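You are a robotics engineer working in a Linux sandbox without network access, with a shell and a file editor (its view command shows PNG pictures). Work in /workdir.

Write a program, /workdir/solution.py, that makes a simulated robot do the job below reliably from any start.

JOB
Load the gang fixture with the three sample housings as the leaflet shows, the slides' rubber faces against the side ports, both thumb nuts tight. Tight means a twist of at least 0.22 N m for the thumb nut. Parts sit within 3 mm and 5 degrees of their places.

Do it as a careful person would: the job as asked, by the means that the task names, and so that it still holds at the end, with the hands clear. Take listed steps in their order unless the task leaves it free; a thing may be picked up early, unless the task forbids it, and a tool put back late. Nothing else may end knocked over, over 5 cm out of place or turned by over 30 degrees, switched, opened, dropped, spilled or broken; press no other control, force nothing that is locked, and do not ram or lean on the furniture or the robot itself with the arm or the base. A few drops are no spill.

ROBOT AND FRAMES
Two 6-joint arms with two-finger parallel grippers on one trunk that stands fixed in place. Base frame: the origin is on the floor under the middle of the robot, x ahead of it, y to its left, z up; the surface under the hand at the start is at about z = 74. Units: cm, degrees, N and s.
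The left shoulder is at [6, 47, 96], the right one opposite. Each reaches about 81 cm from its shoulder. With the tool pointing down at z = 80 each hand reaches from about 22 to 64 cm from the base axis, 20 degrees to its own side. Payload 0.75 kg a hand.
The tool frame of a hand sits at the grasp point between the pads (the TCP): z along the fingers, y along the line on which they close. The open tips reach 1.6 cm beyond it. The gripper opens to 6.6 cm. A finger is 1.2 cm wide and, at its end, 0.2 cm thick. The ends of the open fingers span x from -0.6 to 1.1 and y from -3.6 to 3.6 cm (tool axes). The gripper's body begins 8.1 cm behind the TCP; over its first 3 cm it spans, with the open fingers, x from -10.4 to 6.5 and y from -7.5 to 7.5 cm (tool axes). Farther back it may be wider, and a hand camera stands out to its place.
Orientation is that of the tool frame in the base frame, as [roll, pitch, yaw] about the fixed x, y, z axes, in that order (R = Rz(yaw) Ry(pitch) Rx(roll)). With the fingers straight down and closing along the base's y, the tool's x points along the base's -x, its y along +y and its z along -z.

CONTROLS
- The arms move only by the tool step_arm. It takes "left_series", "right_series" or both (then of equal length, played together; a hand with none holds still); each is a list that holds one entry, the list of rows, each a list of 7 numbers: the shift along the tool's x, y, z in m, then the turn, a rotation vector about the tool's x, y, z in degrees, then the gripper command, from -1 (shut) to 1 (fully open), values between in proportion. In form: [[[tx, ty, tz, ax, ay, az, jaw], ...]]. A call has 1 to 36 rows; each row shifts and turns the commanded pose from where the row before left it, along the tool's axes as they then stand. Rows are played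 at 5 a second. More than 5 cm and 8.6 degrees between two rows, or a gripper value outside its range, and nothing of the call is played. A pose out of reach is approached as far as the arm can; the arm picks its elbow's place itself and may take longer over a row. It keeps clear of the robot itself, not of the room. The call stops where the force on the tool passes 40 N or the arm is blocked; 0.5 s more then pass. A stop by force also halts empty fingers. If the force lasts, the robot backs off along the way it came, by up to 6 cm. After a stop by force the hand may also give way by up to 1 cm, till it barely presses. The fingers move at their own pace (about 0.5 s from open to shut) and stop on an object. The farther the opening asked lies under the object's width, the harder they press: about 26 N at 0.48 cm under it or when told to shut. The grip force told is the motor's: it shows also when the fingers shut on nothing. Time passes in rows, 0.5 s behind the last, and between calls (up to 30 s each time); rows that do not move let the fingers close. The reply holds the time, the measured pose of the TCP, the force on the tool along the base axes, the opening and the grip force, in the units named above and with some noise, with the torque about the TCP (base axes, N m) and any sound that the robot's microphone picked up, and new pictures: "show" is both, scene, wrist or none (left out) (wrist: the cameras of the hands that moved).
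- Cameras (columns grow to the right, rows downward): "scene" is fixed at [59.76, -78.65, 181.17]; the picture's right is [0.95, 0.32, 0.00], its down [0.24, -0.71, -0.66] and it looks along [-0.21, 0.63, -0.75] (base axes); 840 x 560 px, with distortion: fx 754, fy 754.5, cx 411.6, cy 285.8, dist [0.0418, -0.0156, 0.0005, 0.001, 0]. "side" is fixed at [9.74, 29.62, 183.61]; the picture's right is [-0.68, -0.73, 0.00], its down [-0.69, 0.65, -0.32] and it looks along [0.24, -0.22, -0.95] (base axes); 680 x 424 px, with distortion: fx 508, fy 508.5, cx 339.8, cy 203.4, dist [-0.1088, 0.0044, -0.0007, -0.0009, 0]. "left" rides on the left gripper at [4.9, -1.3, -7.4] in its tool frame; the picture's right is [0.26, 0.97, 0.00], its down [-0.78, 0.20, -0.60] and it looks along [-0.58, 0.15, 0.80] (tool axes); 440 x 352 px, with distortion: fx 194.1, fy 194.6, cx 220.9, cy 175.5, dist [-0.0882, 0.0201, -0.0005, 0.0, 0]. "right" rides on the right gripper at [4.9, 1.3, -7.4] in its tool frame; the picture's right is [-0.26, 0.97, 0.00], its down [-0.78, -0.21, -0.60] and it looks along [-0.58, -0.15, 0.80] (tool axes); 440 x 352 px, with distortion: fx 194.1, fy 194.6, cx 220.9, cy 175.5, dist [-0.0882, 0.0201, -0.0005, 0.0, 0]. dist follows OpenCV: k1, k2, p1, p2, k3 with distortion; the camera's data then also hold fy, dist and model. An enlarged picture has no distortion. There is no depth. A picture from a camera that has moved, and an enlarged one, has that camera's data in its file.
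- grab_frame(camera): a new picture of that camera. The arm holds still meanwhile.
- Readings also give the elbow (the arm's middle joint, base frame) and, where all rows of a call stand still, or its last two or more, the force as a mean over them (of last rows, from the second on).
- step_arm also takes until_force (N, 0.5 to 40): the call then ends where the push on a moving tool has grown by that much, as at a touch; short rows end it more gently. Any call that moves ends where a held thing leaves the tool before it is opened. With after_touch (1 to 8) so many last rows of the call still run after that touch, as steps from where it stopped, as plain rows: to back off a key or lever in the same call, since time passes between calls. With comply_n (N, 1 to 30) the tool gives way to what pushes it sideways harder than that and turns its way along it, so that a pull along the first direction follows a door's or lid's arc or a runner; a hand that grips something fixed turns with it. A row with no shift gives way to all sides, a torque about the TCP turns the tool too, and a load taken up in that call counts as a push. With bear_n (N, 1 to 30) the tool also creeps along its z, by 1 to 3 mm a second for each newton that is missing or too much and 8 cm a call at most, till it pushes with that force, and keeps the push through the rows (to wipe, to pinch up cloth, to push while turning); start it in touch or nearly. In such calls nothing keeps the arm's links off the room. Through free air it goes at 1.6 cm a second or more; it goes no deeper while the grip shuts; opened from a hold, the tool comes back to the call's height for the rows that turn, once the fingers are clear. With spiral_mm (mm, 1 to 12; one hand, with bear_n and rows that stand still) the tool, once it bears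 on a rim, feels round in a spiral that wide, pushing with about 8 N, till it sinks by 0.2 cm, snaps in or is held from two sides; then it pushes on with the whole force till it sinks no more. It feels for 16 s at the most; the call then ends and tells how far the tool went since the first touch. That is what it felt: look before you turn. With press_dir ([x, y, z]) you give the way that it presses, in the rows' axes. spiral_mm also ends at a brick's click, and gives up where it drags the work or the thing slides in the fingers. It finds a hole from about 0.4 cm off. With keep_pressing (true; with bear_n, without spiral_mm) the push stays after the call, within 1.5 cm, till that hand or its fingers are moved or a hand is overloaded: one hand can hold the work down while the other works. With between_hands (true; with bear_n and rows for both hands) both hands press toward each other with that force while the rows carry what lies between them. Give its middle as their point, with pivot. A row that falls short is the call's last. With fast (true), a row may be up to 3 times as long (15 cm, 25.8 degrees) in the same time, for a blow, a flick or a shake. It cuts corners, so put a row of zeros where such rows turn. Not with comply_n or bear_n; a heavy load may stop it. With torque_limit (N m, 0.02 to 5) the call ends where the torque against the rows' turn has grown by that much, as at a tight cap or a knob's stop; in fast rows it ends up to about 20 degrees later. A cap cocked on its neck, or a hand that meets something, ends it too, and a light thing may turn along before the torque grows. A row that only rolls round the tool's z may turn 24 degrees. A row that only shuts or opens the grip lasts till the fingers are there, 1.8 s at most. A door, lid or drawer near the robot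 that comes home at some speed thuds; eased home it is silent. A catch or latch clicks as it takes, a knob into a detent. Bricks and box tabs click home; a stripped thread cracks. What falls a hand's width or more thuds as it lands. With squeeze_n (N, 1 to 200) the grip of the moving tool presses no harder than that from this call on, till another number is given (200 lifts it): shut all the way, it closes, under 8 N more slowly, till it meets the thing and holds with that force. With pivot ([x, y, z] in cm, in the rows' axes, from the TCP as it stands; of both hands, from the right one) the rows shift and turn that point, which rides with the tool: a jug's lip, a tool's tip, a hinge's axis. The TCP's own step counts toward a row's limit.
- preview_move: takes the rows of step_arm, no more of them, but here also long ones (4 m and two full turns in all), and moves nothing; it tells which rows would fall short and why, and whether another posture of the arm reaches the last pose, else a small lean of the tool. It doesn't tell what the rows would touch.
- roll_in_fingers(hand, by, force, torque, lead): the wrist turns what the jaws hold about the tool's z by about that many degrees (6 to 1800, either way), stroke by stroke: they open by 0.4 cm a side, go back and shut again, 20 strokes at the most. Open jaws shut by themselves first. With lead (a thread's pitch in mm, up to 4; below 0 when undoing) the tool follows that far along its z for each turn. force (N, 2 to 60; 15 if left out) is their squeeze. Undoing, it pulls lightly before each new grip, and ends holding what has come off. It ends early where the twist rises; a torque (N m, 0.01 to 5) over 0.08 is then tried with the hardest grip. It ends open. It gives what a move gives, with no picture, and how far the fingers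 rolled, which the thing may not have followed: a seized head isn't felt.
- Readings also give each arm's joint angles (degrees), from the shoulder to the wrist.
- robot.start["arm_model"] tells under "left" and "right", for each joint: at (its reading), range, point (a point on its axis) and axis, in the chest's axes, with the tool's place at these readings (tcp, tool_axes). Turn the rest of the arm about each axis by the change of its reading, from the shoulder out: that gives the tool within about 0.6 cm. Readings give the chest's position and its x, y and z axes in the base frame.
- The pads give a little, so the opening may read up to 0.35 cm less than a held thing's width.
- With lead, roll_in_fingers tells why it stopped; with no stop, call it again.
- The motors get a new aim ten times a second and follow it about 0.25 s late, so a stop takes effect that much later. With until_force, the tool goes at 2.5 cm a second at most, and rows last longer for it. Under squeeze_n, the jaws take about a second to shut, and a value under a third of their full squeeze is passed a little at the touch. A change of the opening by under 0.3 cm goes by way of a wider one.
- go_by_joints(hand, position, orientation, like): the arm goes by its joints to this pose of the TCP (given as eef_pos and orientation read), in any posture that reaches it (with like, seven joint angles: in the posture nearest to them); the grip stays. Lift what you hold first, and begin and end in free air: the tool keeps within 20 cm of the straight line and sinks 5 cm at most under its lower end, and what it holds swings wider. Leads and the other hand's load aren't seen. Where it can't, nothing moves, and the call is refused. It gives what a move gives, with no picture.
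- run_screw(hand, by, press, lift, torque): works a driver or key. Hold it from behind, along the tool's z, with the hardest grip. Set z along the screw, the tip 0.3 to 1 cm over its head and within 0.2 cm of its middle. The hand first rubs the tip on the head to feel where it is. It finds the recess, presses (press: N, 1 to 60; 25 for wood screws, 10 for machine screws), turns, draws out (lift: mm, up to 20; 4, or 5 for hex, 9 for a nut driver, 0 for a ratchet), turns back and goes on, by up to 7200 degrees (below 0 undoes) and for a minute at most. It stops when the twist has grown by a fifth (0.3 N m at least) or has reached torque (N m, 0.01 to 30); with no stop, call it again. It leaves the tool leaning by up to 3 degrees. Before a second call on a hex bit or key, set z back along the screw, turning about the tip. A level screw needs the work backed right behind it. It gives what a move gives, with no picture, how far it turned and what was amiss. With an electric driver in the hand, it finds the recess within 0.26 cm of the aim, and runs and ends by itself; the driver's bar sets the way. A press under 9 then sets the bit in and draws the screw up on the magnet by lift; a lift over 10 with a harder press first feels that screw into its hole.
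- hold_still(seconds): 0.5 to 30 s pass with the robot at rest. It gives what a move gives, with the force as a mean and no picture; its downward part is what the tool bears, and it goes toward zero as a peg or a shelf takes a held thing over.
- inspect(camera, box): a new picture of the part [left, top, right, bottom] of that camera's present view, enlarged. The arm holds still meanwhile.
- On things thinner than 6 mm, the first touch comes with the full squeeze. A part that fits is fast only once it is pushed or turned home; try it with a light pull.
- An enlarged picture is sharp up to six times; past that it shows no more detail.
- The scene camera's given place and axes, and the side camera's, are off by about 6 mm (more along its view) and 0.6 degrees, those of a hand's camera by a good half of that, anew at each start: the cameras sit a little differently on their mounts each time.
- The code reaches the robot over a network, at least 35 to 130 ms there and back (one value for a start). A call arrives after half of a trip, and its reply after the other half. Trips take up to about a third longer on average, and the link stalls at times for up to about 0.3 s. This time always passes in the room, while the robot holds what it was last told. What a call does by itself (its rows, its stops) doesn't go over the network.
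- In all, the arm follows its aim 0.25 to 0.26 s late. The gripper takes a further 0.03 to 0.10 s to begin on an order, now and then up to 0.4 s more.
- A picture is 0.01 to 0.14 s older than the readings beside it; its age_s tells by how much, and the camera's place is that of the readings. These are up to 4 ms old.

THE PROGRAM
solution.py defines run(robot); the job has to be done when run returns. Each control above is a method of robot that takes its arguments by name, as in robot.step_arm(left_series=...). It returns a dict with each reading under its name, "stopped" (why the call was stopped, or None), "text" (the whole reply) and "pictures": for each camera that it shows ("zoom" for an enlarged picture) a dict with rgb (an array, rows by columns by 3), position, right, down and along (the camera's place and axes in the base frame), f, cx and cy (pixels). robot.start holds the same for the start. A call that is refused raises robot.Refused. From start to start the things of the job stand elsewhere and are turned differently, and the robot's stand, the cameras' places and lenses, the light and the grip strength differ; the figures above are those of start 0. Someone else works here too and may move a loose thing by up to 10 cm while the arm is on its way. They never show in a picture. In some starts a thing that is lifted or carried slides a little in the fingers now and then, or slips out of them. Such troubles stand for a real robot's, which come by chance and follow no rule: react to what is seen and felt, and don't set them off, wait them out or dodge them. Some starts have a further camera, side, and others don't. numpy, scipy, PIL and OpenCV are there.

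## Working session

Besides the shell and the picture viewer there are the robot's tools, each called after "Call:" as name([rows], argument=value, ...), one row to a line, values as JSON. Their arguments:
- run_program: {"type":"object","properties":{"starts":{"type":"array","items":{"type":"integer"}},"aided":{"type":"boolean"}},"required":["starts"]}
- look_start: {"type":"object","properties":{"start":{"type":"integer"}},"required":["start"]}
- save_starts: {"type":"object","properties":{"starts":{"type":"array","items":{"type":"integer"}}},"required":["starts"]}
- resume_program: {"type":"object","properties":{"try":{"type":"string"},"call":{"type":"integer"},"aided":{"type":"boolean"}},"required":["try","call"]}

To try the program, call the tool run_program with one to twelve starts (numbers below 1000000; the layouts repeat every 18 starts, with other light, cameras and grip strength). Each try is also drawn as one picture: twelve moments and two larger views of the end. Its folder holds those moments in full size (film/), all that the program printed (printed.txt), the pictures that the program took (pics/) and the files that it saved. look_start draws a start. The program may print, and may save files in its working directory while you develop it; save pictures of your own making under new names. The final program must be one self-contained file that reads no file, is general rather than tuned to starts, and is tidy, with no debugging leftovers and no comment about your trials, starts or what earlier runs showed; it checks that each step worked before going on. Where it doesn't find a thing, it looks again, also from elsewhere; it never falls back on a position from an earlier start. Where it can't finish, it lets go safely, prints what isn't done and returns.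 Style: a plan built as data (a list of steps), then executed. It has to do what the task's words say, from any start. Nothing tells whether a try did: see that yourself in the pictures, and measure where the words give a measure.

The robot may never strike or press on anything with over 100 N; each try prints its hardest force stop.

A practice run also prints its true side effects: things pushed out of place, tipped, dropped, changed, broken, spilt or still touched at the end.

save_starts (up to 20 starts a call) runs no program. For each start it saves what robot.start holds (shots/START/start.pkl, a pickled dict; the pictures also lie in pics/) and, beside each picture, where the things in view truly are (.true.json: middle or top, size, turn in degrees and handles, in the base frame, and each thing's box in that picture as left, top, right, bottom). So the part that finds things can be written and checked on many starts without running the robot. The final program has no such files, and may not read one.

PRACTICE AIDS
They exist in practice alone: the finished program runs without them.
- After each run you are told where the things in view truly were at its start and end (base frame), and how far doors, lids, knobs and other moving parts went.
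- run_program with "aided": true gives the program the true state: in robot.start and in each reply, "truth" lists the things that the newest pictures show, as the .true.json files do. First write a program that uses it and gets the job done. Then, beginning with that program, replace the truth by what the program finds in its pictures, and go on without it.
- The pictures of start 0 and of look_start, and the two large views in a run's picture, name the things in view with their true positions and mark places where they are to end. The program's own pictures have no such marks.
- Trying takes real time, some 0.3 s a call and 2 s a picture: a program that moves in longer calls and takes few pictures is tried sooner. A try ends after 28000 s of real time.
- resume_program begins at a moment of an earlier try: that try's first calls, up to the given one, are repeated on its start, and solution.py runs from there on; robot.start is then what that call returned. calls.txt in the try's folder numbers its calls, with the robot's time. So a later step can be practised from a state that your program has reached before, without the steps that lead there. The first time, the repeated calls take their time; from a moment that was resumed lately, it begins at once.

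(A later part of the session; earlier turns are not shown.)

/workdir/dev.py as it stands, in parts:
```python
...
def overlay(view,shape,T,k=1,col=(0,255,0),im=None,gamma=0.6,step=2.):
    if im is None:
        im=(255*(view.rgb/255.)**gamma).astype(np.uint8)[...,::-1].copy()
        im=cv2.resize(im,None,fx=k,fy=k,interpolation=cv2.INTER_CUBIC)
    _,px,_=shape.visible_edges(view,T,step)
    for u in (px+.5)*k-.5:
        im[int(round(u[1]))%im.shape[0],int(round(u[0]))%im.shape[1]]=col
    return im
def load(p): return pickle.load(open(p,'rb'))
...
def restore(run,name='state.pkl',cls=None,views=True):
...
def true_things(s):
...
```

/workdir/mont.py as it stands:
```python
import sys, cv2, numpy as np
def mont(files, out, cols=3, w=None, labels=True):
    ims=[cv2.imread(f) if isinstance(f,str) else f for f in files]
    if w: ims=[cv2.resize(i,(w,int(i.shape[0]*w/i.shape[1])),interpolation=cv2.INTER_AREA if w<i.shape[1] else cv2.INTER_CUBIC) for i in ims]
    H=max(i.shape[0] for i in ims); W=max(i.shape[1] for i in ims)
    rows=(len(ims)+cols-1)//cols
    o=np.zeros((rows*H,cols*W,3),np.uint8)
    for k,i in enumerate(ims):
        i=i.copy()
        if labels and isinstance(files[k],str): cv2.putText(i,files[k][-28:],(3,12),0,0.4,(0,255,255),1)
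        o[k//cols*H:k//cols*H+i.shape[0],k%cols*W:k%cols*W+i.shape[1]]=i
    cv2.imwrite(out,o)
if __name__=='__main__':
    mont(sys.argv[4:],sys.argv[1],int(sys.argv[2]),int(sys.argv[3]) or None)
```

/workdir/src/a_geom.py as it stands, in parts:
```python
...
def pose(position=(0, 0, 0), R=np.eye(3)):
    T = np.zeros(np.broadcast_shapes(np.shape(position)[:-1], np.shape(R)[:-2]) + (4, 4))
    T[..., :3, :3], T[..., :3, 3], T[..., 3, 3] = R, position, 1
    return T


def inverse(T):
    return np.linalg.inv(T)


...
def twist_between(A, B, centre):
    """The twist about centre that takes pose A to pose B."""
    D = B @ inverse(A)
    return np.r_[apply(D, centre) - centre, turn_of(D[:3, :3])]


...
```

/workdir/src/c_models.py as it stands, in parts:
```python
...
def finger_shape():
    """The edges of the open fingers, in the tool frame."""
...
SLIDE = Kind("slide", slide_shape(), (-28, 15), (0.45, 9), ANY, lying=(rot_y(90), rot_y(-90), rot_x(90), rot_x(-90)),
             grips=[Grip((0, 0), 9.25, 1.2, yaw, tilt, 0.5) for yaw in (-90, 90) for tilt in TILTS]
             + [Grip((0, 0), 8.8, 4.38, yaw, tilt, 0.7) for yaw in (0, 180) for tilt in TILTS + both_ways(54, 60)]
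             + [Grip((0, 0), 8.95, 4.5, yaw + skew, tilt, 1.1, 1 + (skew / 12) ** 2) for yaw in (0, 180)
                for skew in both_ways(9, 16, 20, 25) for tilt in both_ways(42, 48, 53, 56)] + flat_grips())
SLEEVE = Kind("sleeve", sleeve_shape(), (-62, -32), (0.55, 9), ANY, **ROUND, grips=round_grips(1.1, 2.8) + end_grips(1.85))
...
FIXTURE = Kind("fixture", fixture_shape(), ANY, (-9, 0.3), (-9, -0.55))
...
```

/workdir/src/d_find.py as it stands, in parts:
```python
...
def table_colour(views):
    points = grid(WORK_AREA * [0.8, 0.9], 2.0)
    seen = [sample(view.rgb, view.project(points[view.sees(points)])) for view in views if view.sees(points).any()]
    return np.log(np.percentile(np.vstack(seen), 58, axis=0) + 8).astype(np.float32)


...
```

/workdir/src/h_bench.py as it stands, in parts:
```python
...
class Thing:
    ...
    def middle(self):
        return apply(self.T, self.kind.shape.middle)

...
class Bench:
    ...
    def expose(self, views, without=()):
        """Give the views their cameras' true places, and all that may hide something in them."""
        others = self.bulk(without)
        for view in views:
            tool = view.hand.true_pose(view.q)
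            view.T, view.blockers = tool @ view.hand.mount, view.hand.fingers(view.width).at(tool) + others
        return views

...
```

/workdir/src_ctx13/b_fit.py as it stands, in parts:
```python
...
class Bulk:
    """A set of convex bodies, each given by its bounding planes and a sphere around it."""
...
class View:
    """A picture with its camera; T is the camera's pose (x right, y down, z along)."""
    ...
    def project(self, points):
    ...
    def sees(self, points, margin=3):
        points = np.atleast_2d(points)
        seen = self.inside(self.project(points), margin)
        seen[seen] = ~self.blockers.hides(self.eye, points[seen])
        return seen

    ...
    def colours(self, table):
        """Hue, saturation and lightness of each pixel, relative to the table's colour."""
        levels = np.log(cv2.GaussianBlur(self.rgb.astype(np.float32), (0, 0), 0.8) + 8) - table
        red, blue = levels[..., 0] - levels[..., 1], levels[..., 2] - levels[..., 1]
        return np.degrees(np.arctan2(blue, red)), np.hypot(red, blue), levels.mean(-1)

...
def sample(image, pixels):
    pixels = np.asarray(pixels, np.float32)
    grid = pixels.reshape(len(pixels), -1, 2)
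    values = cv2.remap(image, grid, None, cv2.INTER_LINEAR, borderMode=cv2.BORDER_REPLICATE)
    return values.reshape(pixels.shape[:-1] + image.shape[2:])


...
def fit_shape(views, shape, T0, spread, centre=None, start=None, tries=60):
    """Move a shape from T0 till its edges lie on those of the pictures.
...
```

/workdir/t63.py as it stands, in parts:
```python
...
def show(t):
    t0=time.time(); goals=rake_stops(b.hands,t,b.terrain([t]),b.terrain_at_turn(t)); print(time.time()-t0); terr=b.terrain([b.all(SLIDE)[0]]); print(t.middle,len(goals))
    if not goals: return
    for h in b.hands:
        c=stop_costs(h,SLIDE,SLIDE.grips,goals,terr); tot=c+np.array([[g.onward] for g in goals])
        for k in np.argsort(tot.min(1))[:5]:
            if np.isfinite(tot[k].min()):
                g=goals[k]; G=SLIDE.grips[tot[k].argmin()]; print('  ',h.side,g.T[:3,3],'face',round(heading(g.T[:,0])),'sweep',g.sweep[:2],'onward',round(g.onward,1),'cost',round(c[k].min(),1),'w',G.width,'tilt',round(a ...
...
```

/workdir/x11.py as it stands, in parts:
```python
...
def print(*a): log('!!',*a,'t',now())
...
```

View /workdir/tmp/show.png

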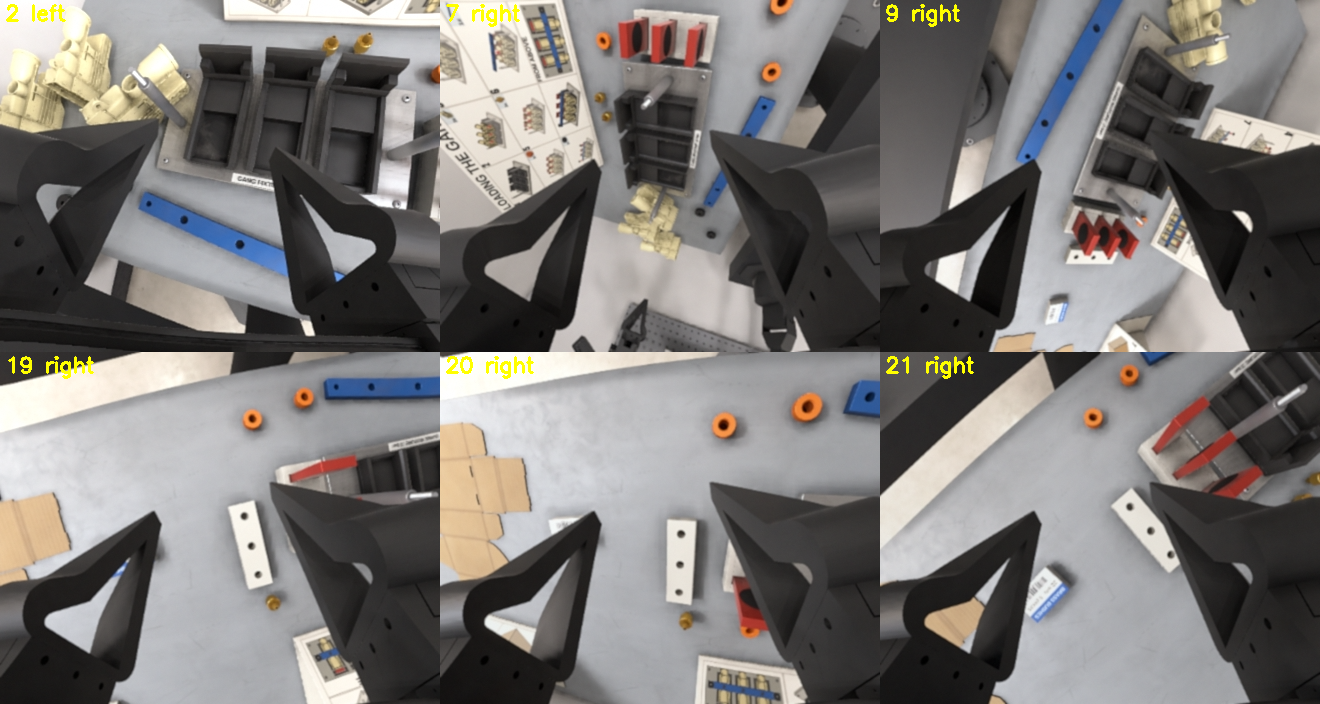

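```bash
cd /workdir && cat > t65.py <<'EOF'
from dev import *
import sys
run=sys.argv[1]; nums=list(map(int,sys.argv[2:])); s=int(run.split('start')[1])
b=restore(run,cls=Loader,views=False); H={h.side:h for h in b.hands}
for h in b.hands: print(h.side,h.errors)
F=open(f'runs/{run}/views.pkl','rb'); ims=[]
while len(ims)<len(nums):
    d=pickle.load(F)
    if d['number'] in nums:
        d['rgb']=cv2.imdecode(d.pop('jpg'),1); v=View.__new__(View); v.__dict__.update(d); v.hand=H[d['side']]; v.blurred={}; b.things=b.things[:1]; b.expose([v],b.things)
        im=overlay(v,FIXTURE.shape,pose(),gamma=1)
        for t in true_things(s):
            overlay(v,t.kind.shape,t.T,im=im,col=(255,0,255))
            if t.kind in (SLEEVE,SLIDE) and v.sees(t.middle[None])[0]:
                p=v.project(t.middle[None]); print(d['number'],t.kind.name,[round(float(sample(c[...,None],p).ravel()[0]),2) for c in v.colours(v.hand.table_colour)])
        print('  table',np.exp(table_colour([v]))-8)
        ims.append(im)
while len(ims)%3: ims.append(0*ims[0])
cv2.imwrite('tmp/show.png',np.vstack([np.hstack(ims[i:i+3]) for i in range(0,len(ims),3)]))
EOF
python3 t65.py 042_start67 2 7 9 19 20 21
```

```text
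left [-0.16 -0.38  0.44  0.75  0.13  3.71  3.24 -2.92  0.1   0.07  0.14 -0.23  0.01 -0.   -0.03 -0.29 -0.12  0.09]
right [ 0.24  0.16 -0.38 -1.53 -1.64 -1.07 -1.09 -0.75  1.08 -0.3   0.16  0.34  0.21  0.32 -0.5  -0.09  0.5  -0.03]
  table [171. 170. 163.]
7 slide [-3.27, 0.38, -0.82]
7 sleeve [-47.2, 1.31, -1.6]
7 slide [-4.25, 0.12, -1.29]
7 slide [-11.32, 0.14, -1.36]
7 sleeve [-55.02, 1.0, -0.34]
  table [137.32 134.   131.  ]
9 slide [-21.0, 0.09, -1.35]
9 slide [-26.03, 0.14, -1.57]
9 slide [-9.36, 0.26, -1.51]
9 sleeve [-21.46, 0.13, 0.08]
  table [154.   152.   152.54]
19 slide [-5.23, 0.57, -0.29]
19 sleeve [-55.5, 1.07, -0.35]
19 sleeve [-54.86, 0.91, -0.18]
  table [173.   173.92 176.92]
20 sleeve [-53.72, 0.92, -0.16]
20 sleeve [-53.77, 0.78, -0.01]
20 slide [62.87, 0.01, -0.78]
20 sleeve [-41.69, 0.96, -0.36]
  table [174.   174.42 177.  ]
21 slide [-9.78, 0.31, -0.31]
21 sleeve [-55.71, 1.08, -0.41]
21 slide [-7.88, 0.95, -0.58]
21 sleeve [-54.65, 0.95, -0.33]
  table [161.   159.54 161.54]
```

View /workdir/tmp/show.png

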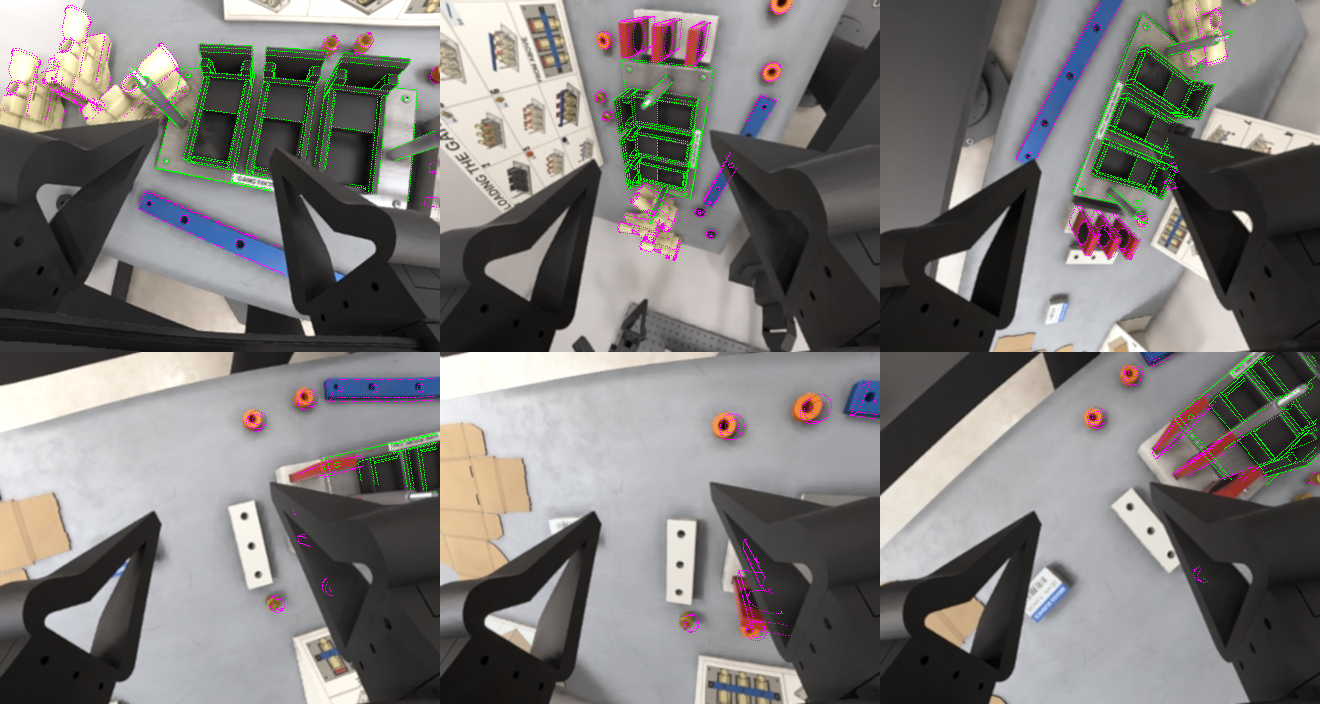

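```bash
cd /workdir && cat > t66.py <<'EOF'
from dev import *
import sys
for run in sorted(glob.glob('runs/04[02]_start*')):
    S=load(run+'/state.pkl')
    for k,d in S['hands'].items():
        print(run[5:],k[0],'mount',twist_between(d['nominal'],d['mount'],d['nominal'][:3,3]),'tool',d['errors'][12:],'z',d['errors'][8].round(2))
EOF
python3 t66.py; sed -n '/^def fit_shape/,/^def hunt_shape/p' src/b_fit.py; grep -n "def finger_shape" -A16 src/c_models.py
```

```text
040_start36 l mount [-0.02  0.22 -0.23  0.24  0.17  0.13] tool [ 0.09 -0.08 -0.05 -0.43  0.19 -0.05] z 0.15
040_start36 r mount [-0.31  0.13 -0.   -0.31 -0.02 -0.25] tool [ 0.06  0.05 -0.04  0.44 -0.01 -0.02] z -0.13
040_start37 l mount [-0.46  0.05  0.63  0.26  0.01  0.02] tool [ 0.07 -0.05 -0.08 -0.54  0.01  0.01] z -0.27
040_start37 r mount [-0.13 -0.32 -0.08 -0.3   0.08  0.16] tool [ 0.16  0.01 -0.12  0.19 -0.06 -0.02] z 0.49
040_start38 l mount [-0.42 -0.13  0.02  0.16 -0.09  0.09] tool [-0.14  0.2   0.25 -0.23  0.04  0.04] z -0.24
040_start38 r mount [ 0.28  0.07 -0.27 -0.37 -0.   -0.26] tool [-0.01 -0.03 -0.06  0.4  -0.12  0.03] z 0.27
040_start39 l mount [ 0.44 -0.04 -0.78  0.54  0.11 -0.08] tool [ 0.11 -0.04 -0.07 -0.21 -0.15 -0.03] z 0.07
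040_start39 r mount [ 0.01 -0.27 -0.47 -0.09 -0.03 -0.31] tool [ 0.    0.07 -0.09  0.21 -0.14  0.05] z -0.01
040_start40 l mount [ 0.08 -0.04  0.06  0.41  0.08 -0.06] tool [ 0.06 -0.03 -0.02 -0.4  -0.09  0.01] z 0.02
040_start40 r mount [-0.46 -0.26  0.4  -0.15 -0.08 -0.15] tool [ 0.15 -0.   -0.04  0.2  -0.04 -0.06] z -0.0
040_start41 l mount [ 0.34  0.04 -0.18  0.34  0.05  0.07] tool [ 0.05  0.   -0.   -0.4  -0.32 -0.05] z -0.03
040_start41 r mount [-0.21 -0.22  0.24  0.05  0.2  -0.32] tool [ 0.01  0.09 -0.04  0.37  0.1   0.01] z 0.22
040_start42 l mount [-0.   -0.13 -0.07  0.55  0.01 -0.02] tool [ 0.04 -0.07 -0.04 -0.32 -0.16  0.03] z 0.03
040_start42 r mount [-0.44  0.01  0.06 -0.27 -0.14  0.13] tool [ 0.09 -0.03 -0.1   0.45 -0.02  0.01] z 0.04
040_start44 l mount [-0.29  0.18  0.26  0.   -0.04  0.04] tool [-0.03  0.01  0.01 -0.49  0.03 -0.01] z 0.07
040_start44 r mount [ 0.05 -0.05  0.14 -0.31  0.06 -0.11] tool [ 0.04 -0.12 -0.07  0.33 -0.15  0.  ] z 0.31
040_start45 l mount [-0.18  0.17  0.49  0.23  0.02  0.19] tool [ 0.05 -0.01 -0.05 -0.28 -0.11 -0.11] z 0.05
040_start45 r mount [-0.06  0.3   0.14 -0.35  0.19 -0.2 ] tool [ 0.06  0.   -0.03  0.56  0.07  0.07] z 0.14
040_start46 l mount [-0.31  0.13  0.06  0.13  0.03 -0.47] tool [ 0.01  0.13  0.2  -0.26 -0.    0.06] z -0.6
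040_start46 r mount [-0.26 -0.14  0.31 -0.54  0.06 -0.13] tool [ 0.    0.1  -0.04  0.26  0.04  0.07] z 0.58
040_start49 l mount [ 0.28  0.01  0.01  0.54  0.11 -0.1 ] tool [ 0.04 -0.02 -0.03 -0.39 -0.09  0.09] z -0.1
040_start49 r mount [-0.36 -0.04  0.51 -0.44  0.06  0.14] tool [ 0.02  0.   -0.11  0.44  0.09 -0.02] z 0.17
042_start55 l mount [-0.09  0.18  0.2   0.4   0.3   0.11] tool [ 0.11 -0.05  0.02 -0.29  0.19  0.02] z -0.07
042_start55 r mount [-0.2  -0.01 -0.31 -0.38 -0.29 -0.14] tool [-0.01  0.06 -0.02  0.3  -0.06 -0.02] z 0.12
042_start59 l mount [-0.25  0.11 -0.3   0.53  0.08 -0.2 ] tool [ 0.04 -0.03 -0.01 -0.21  0.08 -0.05] z -0.13
042_start59 r mount [-0.08 -0.13 -0.07  0.19  0.11 -0.01] tool [-0.05 -0.23  0.27  0.24  0.37  0.01] z 0.03
042_start61 l mount [ 0.46 -0.2   0.01  0.58  0.24 -0.06] tool [ 0.09 -0.01 -0.01 -0.43 -0.19 -0.02] z 0.07
042_start61 r mount [ 0.14  0.12 -0.09 -0.34  0.11 -0.17] tool [ 0.04  0.05 -0.03  0.36 -0.02  0.07] z -0.06
042_start63 l mount [0.07 0.29 0.13 0.21 0.2  0.12] tool [ 0.02 -0.04 -0.06 -0.12 -0.13 -0.1 ] z 0.08
042_start63 r mount [-0.36 -0.26 -0.23  0.02 -0.15 -0.14] tool [-0.01 -0.03 -0.03  0.32 -0.1   0.07] z 0.04
042_start65 l mount [ 0.08 -0.28 -0.78  0.39  0.09  0.22] tool [ 0.02 -0.04  0.01 -0.42  0.16 -0.03] z 0.01
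042_start65 r mount [-0.18 -0.14 -0.2   0.05  0.01  0.06] tool [-0.05 -0.1   0.2   0.33  0.13 -0.03] z -0.32
042_start66 l mount [-0.44  0.24  0.04  0.41 -0.13  0.03] tool [-0.01 -0.05 -0.02 -0.17  0.04  0.05] z 0.1
042_start66 r mount [-0.1  -0.08 -0.15  0.03  0.05 -0.43] tool [ 0.07  0.09 -0.09  0.46  0.12  0.  ] z 0.19
042_start67 l mount [ 0.27  0.2  -0.76  0.03  0.05  0.3 ] tool [ 0.01 -0.   -0.03 -0.29 -0.12  0.09] z 0.1
042_start67 r mount [-0.09 -0.02  1.09 -0.12  0.07  0.06] tool [ 0.21  0.32 -0.5  -0.09  0.5  -0.03] z 1.08
042_start68 l mount [ 0.55  0.03 -0.27  0.13  0.25  0.38] tool [ 0.05 -0.09  0.03 -0.33 -0.1   0.1 ] z 0.27
042_start68 r mount [-0.56 -0.07  0.75 -0.34  0.3  -0.04] tool [ 0.02  0.02 -0.05  0.3   0.23 -0.08] z -0.1
042_start69 l mount [ 0.02 -0.16 -0.06  0.49  0.08  0.03] tool [ 0.05 -0.02 -0.07 -0.37  0.02 -0.  ] z 0.04
042_start69 r mount [-0.22 -0.12 -0.02 -0.33 -0.23 -0.22] tool [ 0.06  0.08 -0.04  0.14 -0.15 -0.09] z -0.22
042_start70 l mount [ 0.   -0.24  0.27  0.6   0.22  0.26] tool [ 0.16  0.03 -0.02 -0.33 -0.04 -0.05] z 0.11
042_start70 r mount [ 0.03  0.11 -0.35 -0.34 -0.03 -0.45] tool [-0.03  0.08 -0.07 -0.07 -0.13 -0.04] z 0.1
042_start71 l mount [ 0.23  0.   -0.17  0.27  0.12  0.07] tool [ 0.01  0.01 -0.04 -0.38 -0.31  0.  ] z 0.17
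042_start71 r mount [-0.07  0.08 -0.01 -0.46  0.01 -0.21] tool [ 0.03 -0.01 -0.17  0.32 -0.08  0.02] z -0.17
def fit_shape(views, shape, T0, spread, centre=None, start=None, tries=60):
    """Move a shape from T0 till its edges lie on those of the pictures.

    spread gives the expected errors of T0 as a twist about centre: six deviations or a covariance.
    """
    centre = apply(T0, shape.middle) if centre is None else centre
    spread = np.asarray(spread, float)
    prior = np.diag(spread ** -2.0) if spread.ndim == 1 else np.linalg.inv(spread)
    T, doubt = (T0, np.linalg.inv(prior)) if start is None else (start, np.linalg.inv(prior) / 3)
    random, failed = np.random.default_rng(0), Fit(T0, prior, centre, T0)
    J = np.vstack([edge_rows(view, shape, T, centre, 8)[2] for view in views])
    if len(J) < 4:
        return failed
    scale = 2 ** int(np.clip(np.log2(np.sqrt((J @ doubt * J).sum(1).mean()) / 2.5 + 1e-6), 0, 3))
    stages = [(scale, 12)] + [(scale >> k, 7) for k in range(1, 4) if scale >> k] + [(1, 5), (1, 2)]
    for number, (scale, reach) in enumerate(stages):
        bias = twist_between(T0, T, centre)
        edges = [(view, *edge_rows(view, shape, T, centre + bias[:3], 4 * scale)) for view in views]
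        rows = [(J / scale, *view.edge_peaks(pixels, normals, reach, scale, min(reach, 5)))
                for view, pixels, normals, J in edges if len(J)]
        if not rows:
            return failed
        J, offsets, merits = (np.vstack(part) for part in zip(*rows))
        starts, widths = np.zeros((1, 6)), (1.0, 0.8, 0.7, 0.6, 0.6)
        if reach > 2:
            if number:
                doubt = np.linalg.inv(prior + J.T @ J / len(J) * (6 / reach) ** 2)
            starts = np.vstack([starts, random.normal(size=(tries, 6)) @ np.linalg.cholesky(doubt).T])
            widths = np.geomspace(0.25 * reach, 0.8, 9)
        few = slice(None, None, 1 + len(J) // 450 if reach > 2 else 1)
        step, information = settle(J[few], offsets[few], merits[few], prior, bias, starts, widths)
        T = twisted(T, step, centre + bias[:3])
    on_edge = ((np.abs(offsets - (J @ step)[:, None]) < 1.1) & (merits > 0.33)).any(1)
    alike = np.concatenate([KDTree(pixels).query_ball_point(pixels, 2.5, return_length=True) for _, pixels, _, _ in edges])
    return Fit(T0, prior, centre, T, information, (on_edge / alike).sum(), (1 / alike).sum())


def hunt_shape(views, shape, T0, spread, centre):
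108:def finger_shape():
109-    """The edges of the open fingers, in the tool frame."""
110-    s = Shape()
111-    for k in (-1, 1):
112-        for line in (((1.55, 3.58, -2.0), (0.82, 3.3, 1.62), (-0.19, 3.3, 1.62), (-1.58, 3.62, -3.0)),
113-                     ((0.8, 3.55, -2.55), (0.39, 3.3, -0.33), (-0.5, 3.54, -3.0)),
114-                     ((0.82, 3.41, 1.62), (1.6, 4.82, -2.0))):
115-            s.outline(np.multiply(line, [1, k, 1]), closed=False)
116-    return s
117-
118-
119-def leaflet_shape():
120-    """Origin at the middle of the lower front edge; the print faces -x."""
121-    s = Shape().outline([[0, -21, 0.5], [15, -21, 26.5], [15, 21, 26.5], [0, 21, 0.5]])
122-    return s.prism([[-0.3, -21, 0], [15, -21, 26.5], [16, -21, 24.5], [2, -21, 0]], 42 * Y, edges=False)
123-
124-
```

```bash
cd /workdir && cat > t67.py <<'EOF'
from dev import *
import sys
def calviews(run,n=16):
    b=restore(run,cls=Loader,views=False); H={h.side:h for h in b.hands}; V={'left':[],'right':[]}
    F=open(f'runs/{run}/views.pkl','rb')
    for k in range(n+8):
        d=pickle.load(F); d['rgb']=cv2.imdecode(d.pop('jpg'),1); v=View.__new__(View); v.__dict__.update(d); v.hand=H[d['side']]; v.blurred={}; v.blockers=Bulk(); v.T=v.hand.nominal
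        if len(V[d['side']])<7: V[d['side']].append(v)
    return b,V
if __name__=='__main__':
  for run,side in (('042_start67','right'),('042_start59','right'),('042_start65','right'),('040_start38','left'),('040_start46','left'),('042_start69','right'),('042_start68','right')):
    b,V=calviews(run); views=V[side]; h=views[0].hand; print(run,side,twist_between(h.nominal,h.mount,h.nominal[:3,3]))
    ray=h.nominal[:3,2]
    for s in (-1.2,-.8,-.4,0,.4,.8,1.2):
        fit=fit_shape(views,finger_shape(),pose(),[0.25,0.2,0.45,0.3,0.15,0.2],h.nominal[:3,3],start=pose(s*ray))
        print('   ',s,twist_between(h.nominal,inverse(fit.T)@h.nominal,h.nominal[:3,3]),round(fit.share,2),round(fit.count))
EOF
python3 t67.py
```

```text
042_start67 right [-0.09 -0.02  1.09 -0.12  0.07  0.06]
    -1.2 [-0.31 -0.18  1.13 -0.09 -0.05  0.02] 0.33 497
    -0.8 [-0.11 -0.06  1.16 -0.17  0.08 -0.06] 0.44 650
    -0.4 [-0.08 -0.02  1.06 -0.26  0.11  0.05] 0.43 633
    0 [-0.11 -0.06  1.15 -0.18  0.08 -0.05] 0.44 651
    0.4 [ 0.22  0.27  0.44 -0.02  0.03 -0.09] 0.48 633
    0.8 [ 0.36  0.38  0.05 -0.4   0.11  0.04] 0.63 765
    1.2 [ 0.46 -0.07 -0.54  0.16  0.09 -0.13] 0.37 424
042_start59 right [-0.08 -0.13 -0.07  0.19  0.11 -0.01]
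    -1.2 [-0.3  -0.37  0.47  0.21  0.16 -0.14] 0.91 1236
    -0.8 [-0.3  -0.37  0.47  0.21  0.17 -0.14] 0.91 1236
    -0.4 [-0.3  -0.37  0.47  0.21  0.17 -0.14] 0.91 1234
    0 [-0.13 -0.03 -0.14  0.19  0.2   0.8 ] 0.67 813
    0.4 [-0.08 -0.1  -0.06  0.34  0.08  0.05] 0.58 707
    0.8 [-0.07 -0.11 -0.05  0.34  0.08  0.01] 0.57 710
    1.2 [ 0.01 -0.03 -0.28  0.27  0.13  0.03] 0.52 617
042_start65 right [-0.18 -0.14 -0.2   0.05  0.01  0.06]
    -1.2 [-0.41 -0.4   0.33 -0.09  0.01  0.  ] 0.92 1225
    -0.8 [-0.41 -0.4   0.33 -0.09  0.01  0.  ] 0.92 1226
    -0.4 [-0.41 -0.4   0.33 -0.09  0.01  0.  ] 0.91 1220
    0 [-0.18 -0.14 -0.2   0.09  0.01  0.05] 0.59 713
    0.4 [-0.18 -0.15 -0.19  0.09  0.01 -0.01] 0.58 703
    0.8 [-0.18 -0.16 -0.19  0.07  0.01 -0.05] 0.57 686
    1.2 [-0.01  0.05 -0.66  0.06  0.06  0.09] 0.52 577
040_start38 left [-0.42 -0.13  0.02  0.16 -0.09  0.09]
    -1.2 [-0.63  0.11  0.49  0.44 -0.17 -0.16] 0.91 1263
    -0.8 [-0.63  0.11  0.49  0.44 -0.17 -0.16] 0.91 1262
    -0.4 [-0.63  0.11  0.49  0.43 -0.18 -0.16] 0.91 1265
    0 [-0.42 -0.1   0.01  0.33 -0.06  0.19] 0.57 731
    0.4 [-0.42 -0.11  0.    0.33 -0.06  0.13] 0.57 722
    0.8 [ 0.17  0.09 -0.22  0.11 -0.05 -0.13] 0.26 318
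    1.2 [ 0.31  0.12  0.54 -0.04 -0.03  0.13] 0.33 452
040_start46 left [-0.31  0.13  0.06  0.13  0.03 -0.47]
    -1.2 [-0.5   0.49  0.7   0.17  0.03  0.46] 0.89 1271
    -0.8 [-0.5   0.49  0.7   0.17  0.03  0.46] 0.89 1272
    -0.4 [-0.31  0.13  0.06  0.16  0.04 -0.49] 0.64 826
    0 [-0.31  0.13  0.06  0.17  0.04 -0.49] 0.64 825
    0.4 [-0.18  0.06 -0.16  0.13  0.04 -0.02] 0.46 572
    0.8 [-0.13  0.01 -0.27  0.04  0.03  0.03] 0.48 578
    1.2 [ 0.01 -0.13 -0.59 -0.05  0.03  0.09] 0.47 540
042_start69 right [-0.22 -0.12 -0.02 -0.33 -0.23 -0.22]
    -1.2 [-0.22 -0.15 -0.02 -0.49 -0.24 -0.31] 0.92 1150
    -0.8 [-0.22 -0.15 -0.02 -0.49 -0.24 -0.31] 0.92 1150
    -0.4 [-0.22 -0.15 -0.02 -0.49 -0.24 -0.32] 0.92 1148
    0 [-0.22 -0.15 -0.02 -0.49 -0.24 -0.32] 0.92 1148
    0.4 [-0.22 -0.15 -0.03 -0.49 -0.24 -0.31] 0.92 1149
    0.8 [-0.09  0.16 -0.57 -0.46 -0.12  0.47] 0.71 801
    1.2 [ 0.69 -0.09  0.09  0.11  0.02 -0.12] 0.36 444
042_start68 right [-0.56 -0.07  0.75 -0.34  0.3  -0.04]
    -1.2 [-0.56 -0.1   0.75 -0.47  0.29 -0.12] 0.9 1276
    -0.8 [-0.56 -0.09  0.75 -0.47  0.29 -0.11] 0.9 1278
    -0.4 [-0.56 -0.1   0.75 -0.47  0.29 -0.12] 0.9 1281
    0 [-0.56 -0.1   0.75 -0.47  0.29 -0.12] 0.89 1273
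    0.4 [-0.12 -0.27 -0.32 -0.2   0.16 -0.05] 0.49 591
    0.8 [ 0.19 -0.04 -0.37 -0.02  0.01 -0.04] 0.33 381
    1.2 [ 0.09  0.01 -0.89 -0.09 -0.01  0.34] 0.39 426
```

```bash
cd /workdir && ls && wc -l src/*.py && cat src/f_hand.py && cat t67.py t66.py
```

```text
build.sh
dev.py
e1.py
e2.py
e3.py
e4.py
e5.py
ed.py
finger.py
fixmodel.py
housing.py
housing2.py
housing3.py
hv.py
ins.py
lg.sh
mont.py
parts.py
pics
resume.sh
runs
shots
show.py
solution.py
src
src_ctx11
src_ctx12
src_ctx13
src_ctx6
src_ctx7
src_ctx9
start0
t1.py
t10.py
t11.py
t12.py
t13.py
t14.py
t15.py
t16.py
t17.py
t18.py
t19.py
t2.py
t20.py
t21.py
t22.py
t23.py
t24.py
t25.py
t26.py
t27.py
t28.py
t3.py
t30.py
t31.py
t32.py
t33.py
t34.py
t35.py
t36.py
t37.py
t38.py
t39.py
t4.py
t40.py
t41.py
t42.py
t43.py
t44.py
t45.py
t46.py
t47.py
t48.py
t49.py
t5.py
t50.py
t51.py
t52.py
t53.py
t54.py
t55.py
t56.py
t57.py
t58.py
t59.py
t6.py
t60.py
t61.py
t62.py
t63.py
t64.py
t65.py
t66.py
t67.py
t7.py
t8.py
t9.py
tab.py
tmp
tr.sh
vis.py
x1.py
x10.py
x11.py
x12.py
x13.py
x14.py
x15.py
x16.py
x17.py
x2.py
x3.py
x4.py
x5.py
x6.py
x7.py
x8.py
x9.py
xlib.py
xlog.py
   123 src/a_geom.py
   339 src/b_fit.py
   286 src/c_models.py
   144 src/d_find.py
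   215 src/e_arm.py
    79 src/f_hand.py
    94 src/g_plan.py
   254 src/h_bench.py
   142 src/i_moves.py
   375 src/j_skills.py
   228 src/k_job.py
  2279 total


class Hand(Arm):
    """An arm with its gripper and its camera, which calibrates itself on sightings of the fixture."""

    def __init__(self, robot, side):
        super().__init__(robot, side)
        self.lens = View(robot.grab_frame(camera=side)["pictures"][side])
        self.mount = self.nominal = inverse(self.read_pose(self.q)) @ self.lens.T
        self.sightings, self.table_colour, self.load = [], None, None
        self.rest = np.array([-15.0, 2, 90, 0, 88, -15])

    def fingers(self, width):
        return gripper(self.sign, round(width, 1)).fingers

    def holds(self):
        return self.load is not None and self.width > self.load.grip.width - 0.6

    def outline(self):
        """Points on the gripper and its load, in the tool frame."""
        shape = gripper(self.sign, round(max(self.width, self.opening), 1))
        load = [apply(self.load.held, self.load.kind.surface)] if self.load else []
        return np.vstack([shape.tips[::3], shape.body, *load])

    def would_see(self, tools, points):
        """Which points the camera shows, past the open fingers, at each of these tool poses."""
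        self.lens.T, self.lens.blockers = self.mount, self.fingers(self.OPEN)
        local = apply_each(inverse(tools), points)
        return self.lens.sees(local.reshape(-1, 3), 12).reshape(local.shape[:-1])

    def snap(self, points=None):
        """A new picture, enlarged around the points if any are given."""
        if points is None:
            view = View(self.robot.grab_frame(camera=self.side)["pictures"][self.side])
        else:
            self.lens.T, size = self.tool @ self.mount, self.lens.size
            pixels = np.clip(self.lens.project(points), 0, size)
            half = size / 2 * np.clip(1.1 * (np.ptp(pixels, axis=0) / size).max(), 1 / 6, 1)
            middle = np.clip((pixels.min(0) + pixels.max(0)) / 2, half, size - half)
            box = np.r_[middle - half, middle + half].round().astype(int).tolist()
            view = View(self.robot.inspect(camera=self.side, box=box)["pictures"]["zoom"])
        self.q = self.solve(view.T @ inverse(self.nominal))
        view.hand, view.q, view.width = self, self.q, self.width
        return view

    def learn_mount(self, views):
        """Find the camera's true place on the gripper from where the pictures show the open fingers."""
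        for view in views:
            view.T, view.blockers = self.nominal, Bulk()
        fit = fit_shape(views, finger_shape(), pose(), [0.2, 0.15, 0.35, 0.15, 0.15, 0.15], self.nominal[:3, 3])
        self.mount = inverse(fit.T) @ self.nominal

    def wobble(self, q, centre):
        """Covariance, as a twist about the centre, of the play in the arm that no calibration explains."""
        J = self.slopes(q, centre)
        return J * np.r_[0.03, 0.06, 0.06, 0.1, 0.1, 0.1, [0.0] * 6, [0.015] * 3, [0.04] * 3] ** 2 @ J.T

    def spread(self, q, centre):
        """Covariance of where the camera shows a thing that stands at the centre."""
        J = self.slopes(q, centre)
        return J @ self.doubt @ J.T + self.wobble(q, centre)

    def sight(self, view, fit):
        """Learn from a fit of the fixture in one picture."""
        noise = np.linalg.inv(fit.information + 1e-3 * np.eye(6)) + self.wobble(view.q, fit.centre)
        self.sightings.append((view.q, inverse(fit.T) @ view.T, fit.centre, np.linalg.inv(noise)))
        self.calibrate()

    def calibrate(self):
        slopes = [self.slopes(q, centre) for q, _, centre, _ in self.sightings]
        for rounds in range(5):
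            information = np.diag(self.DOUBT ** -2)
            pull = -information @ self.errors
            for J, (q, camera, centre, weight) in zip(slopes, self.sightings):
                miss = twist_between(self.true_pose(q) @ self.mount, camera, centre)
                weight = weight / (1 + (rounds > 1) * (miss @ weight @ miss) / 20)
                information, pull = information + J.T @ weight @ J, pull + J.T @ weight @ miss
            self.doubt = np.linalg.inv(information)
            self.errors = self.errors + self.doubt @ pull
from dev import *
import sys
def calviews(run,n=16):
    b=restore(run,cls=Loader,views=False); H={h.side:h for h in b.hands}; V={'left':[],'right':[]}
    F=open(f'runs/{run}/views.pkl','rb')
    for k in range(n+8):
        d=pickle.load(F); d['rgb']=cv2.imdecode(d.pop('jpg'),1); v=View.__new__(View); v.__dict__.update(d); v.hand=H[d['side']]; v.blurred={}; v.blockers=Bulk(); v.T=v.hand.nominal
        if len(V[d['side']])<7: V[d['side']].append(v)
    return b,V
if __name__=='__main__':
  for run,side in (('042_start67','right'),('042_start59','right'),('042_start65','right'),('040_start38','left'),('040_start46','left'),('042_start69','right'),('042_start68','right')):
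    b,V=calviews(run); views=V[side]; h=views[0].hand; print(run,side,twist_between(h.nominal,h.mount,h.nominal[:3,3]))
    ray=h.nominal[:3,2]
    for s in (-1.2,-.8,-.4,0,.4,.8,1.2):
        fit=fit_shape(views,finger_shape(),pose(),[0.25,0.2,0.45,0.3,0.15,0.2],h.nominal[:3,3],start=pose(s*ray))
        print('   ',s,twist_between(h.nominal,inverse(fit.T)@h.nominal,h.nominal[:3,3]),round(fit.share,2),round(fit.count))
from dev import *
import sys
for run in sorted(glob.glob('runs/04[02]_start*')):
    S=load(run+'/state.pkl')
    for k,d in S['hands'].items():
        print(run[5:],k[0],'mount',twist_between(d['nominal'],d['mount'],d['nominal'][:3,3]),'tool',d['errors'][12:],'z',d['errors'][8].round(2))
```

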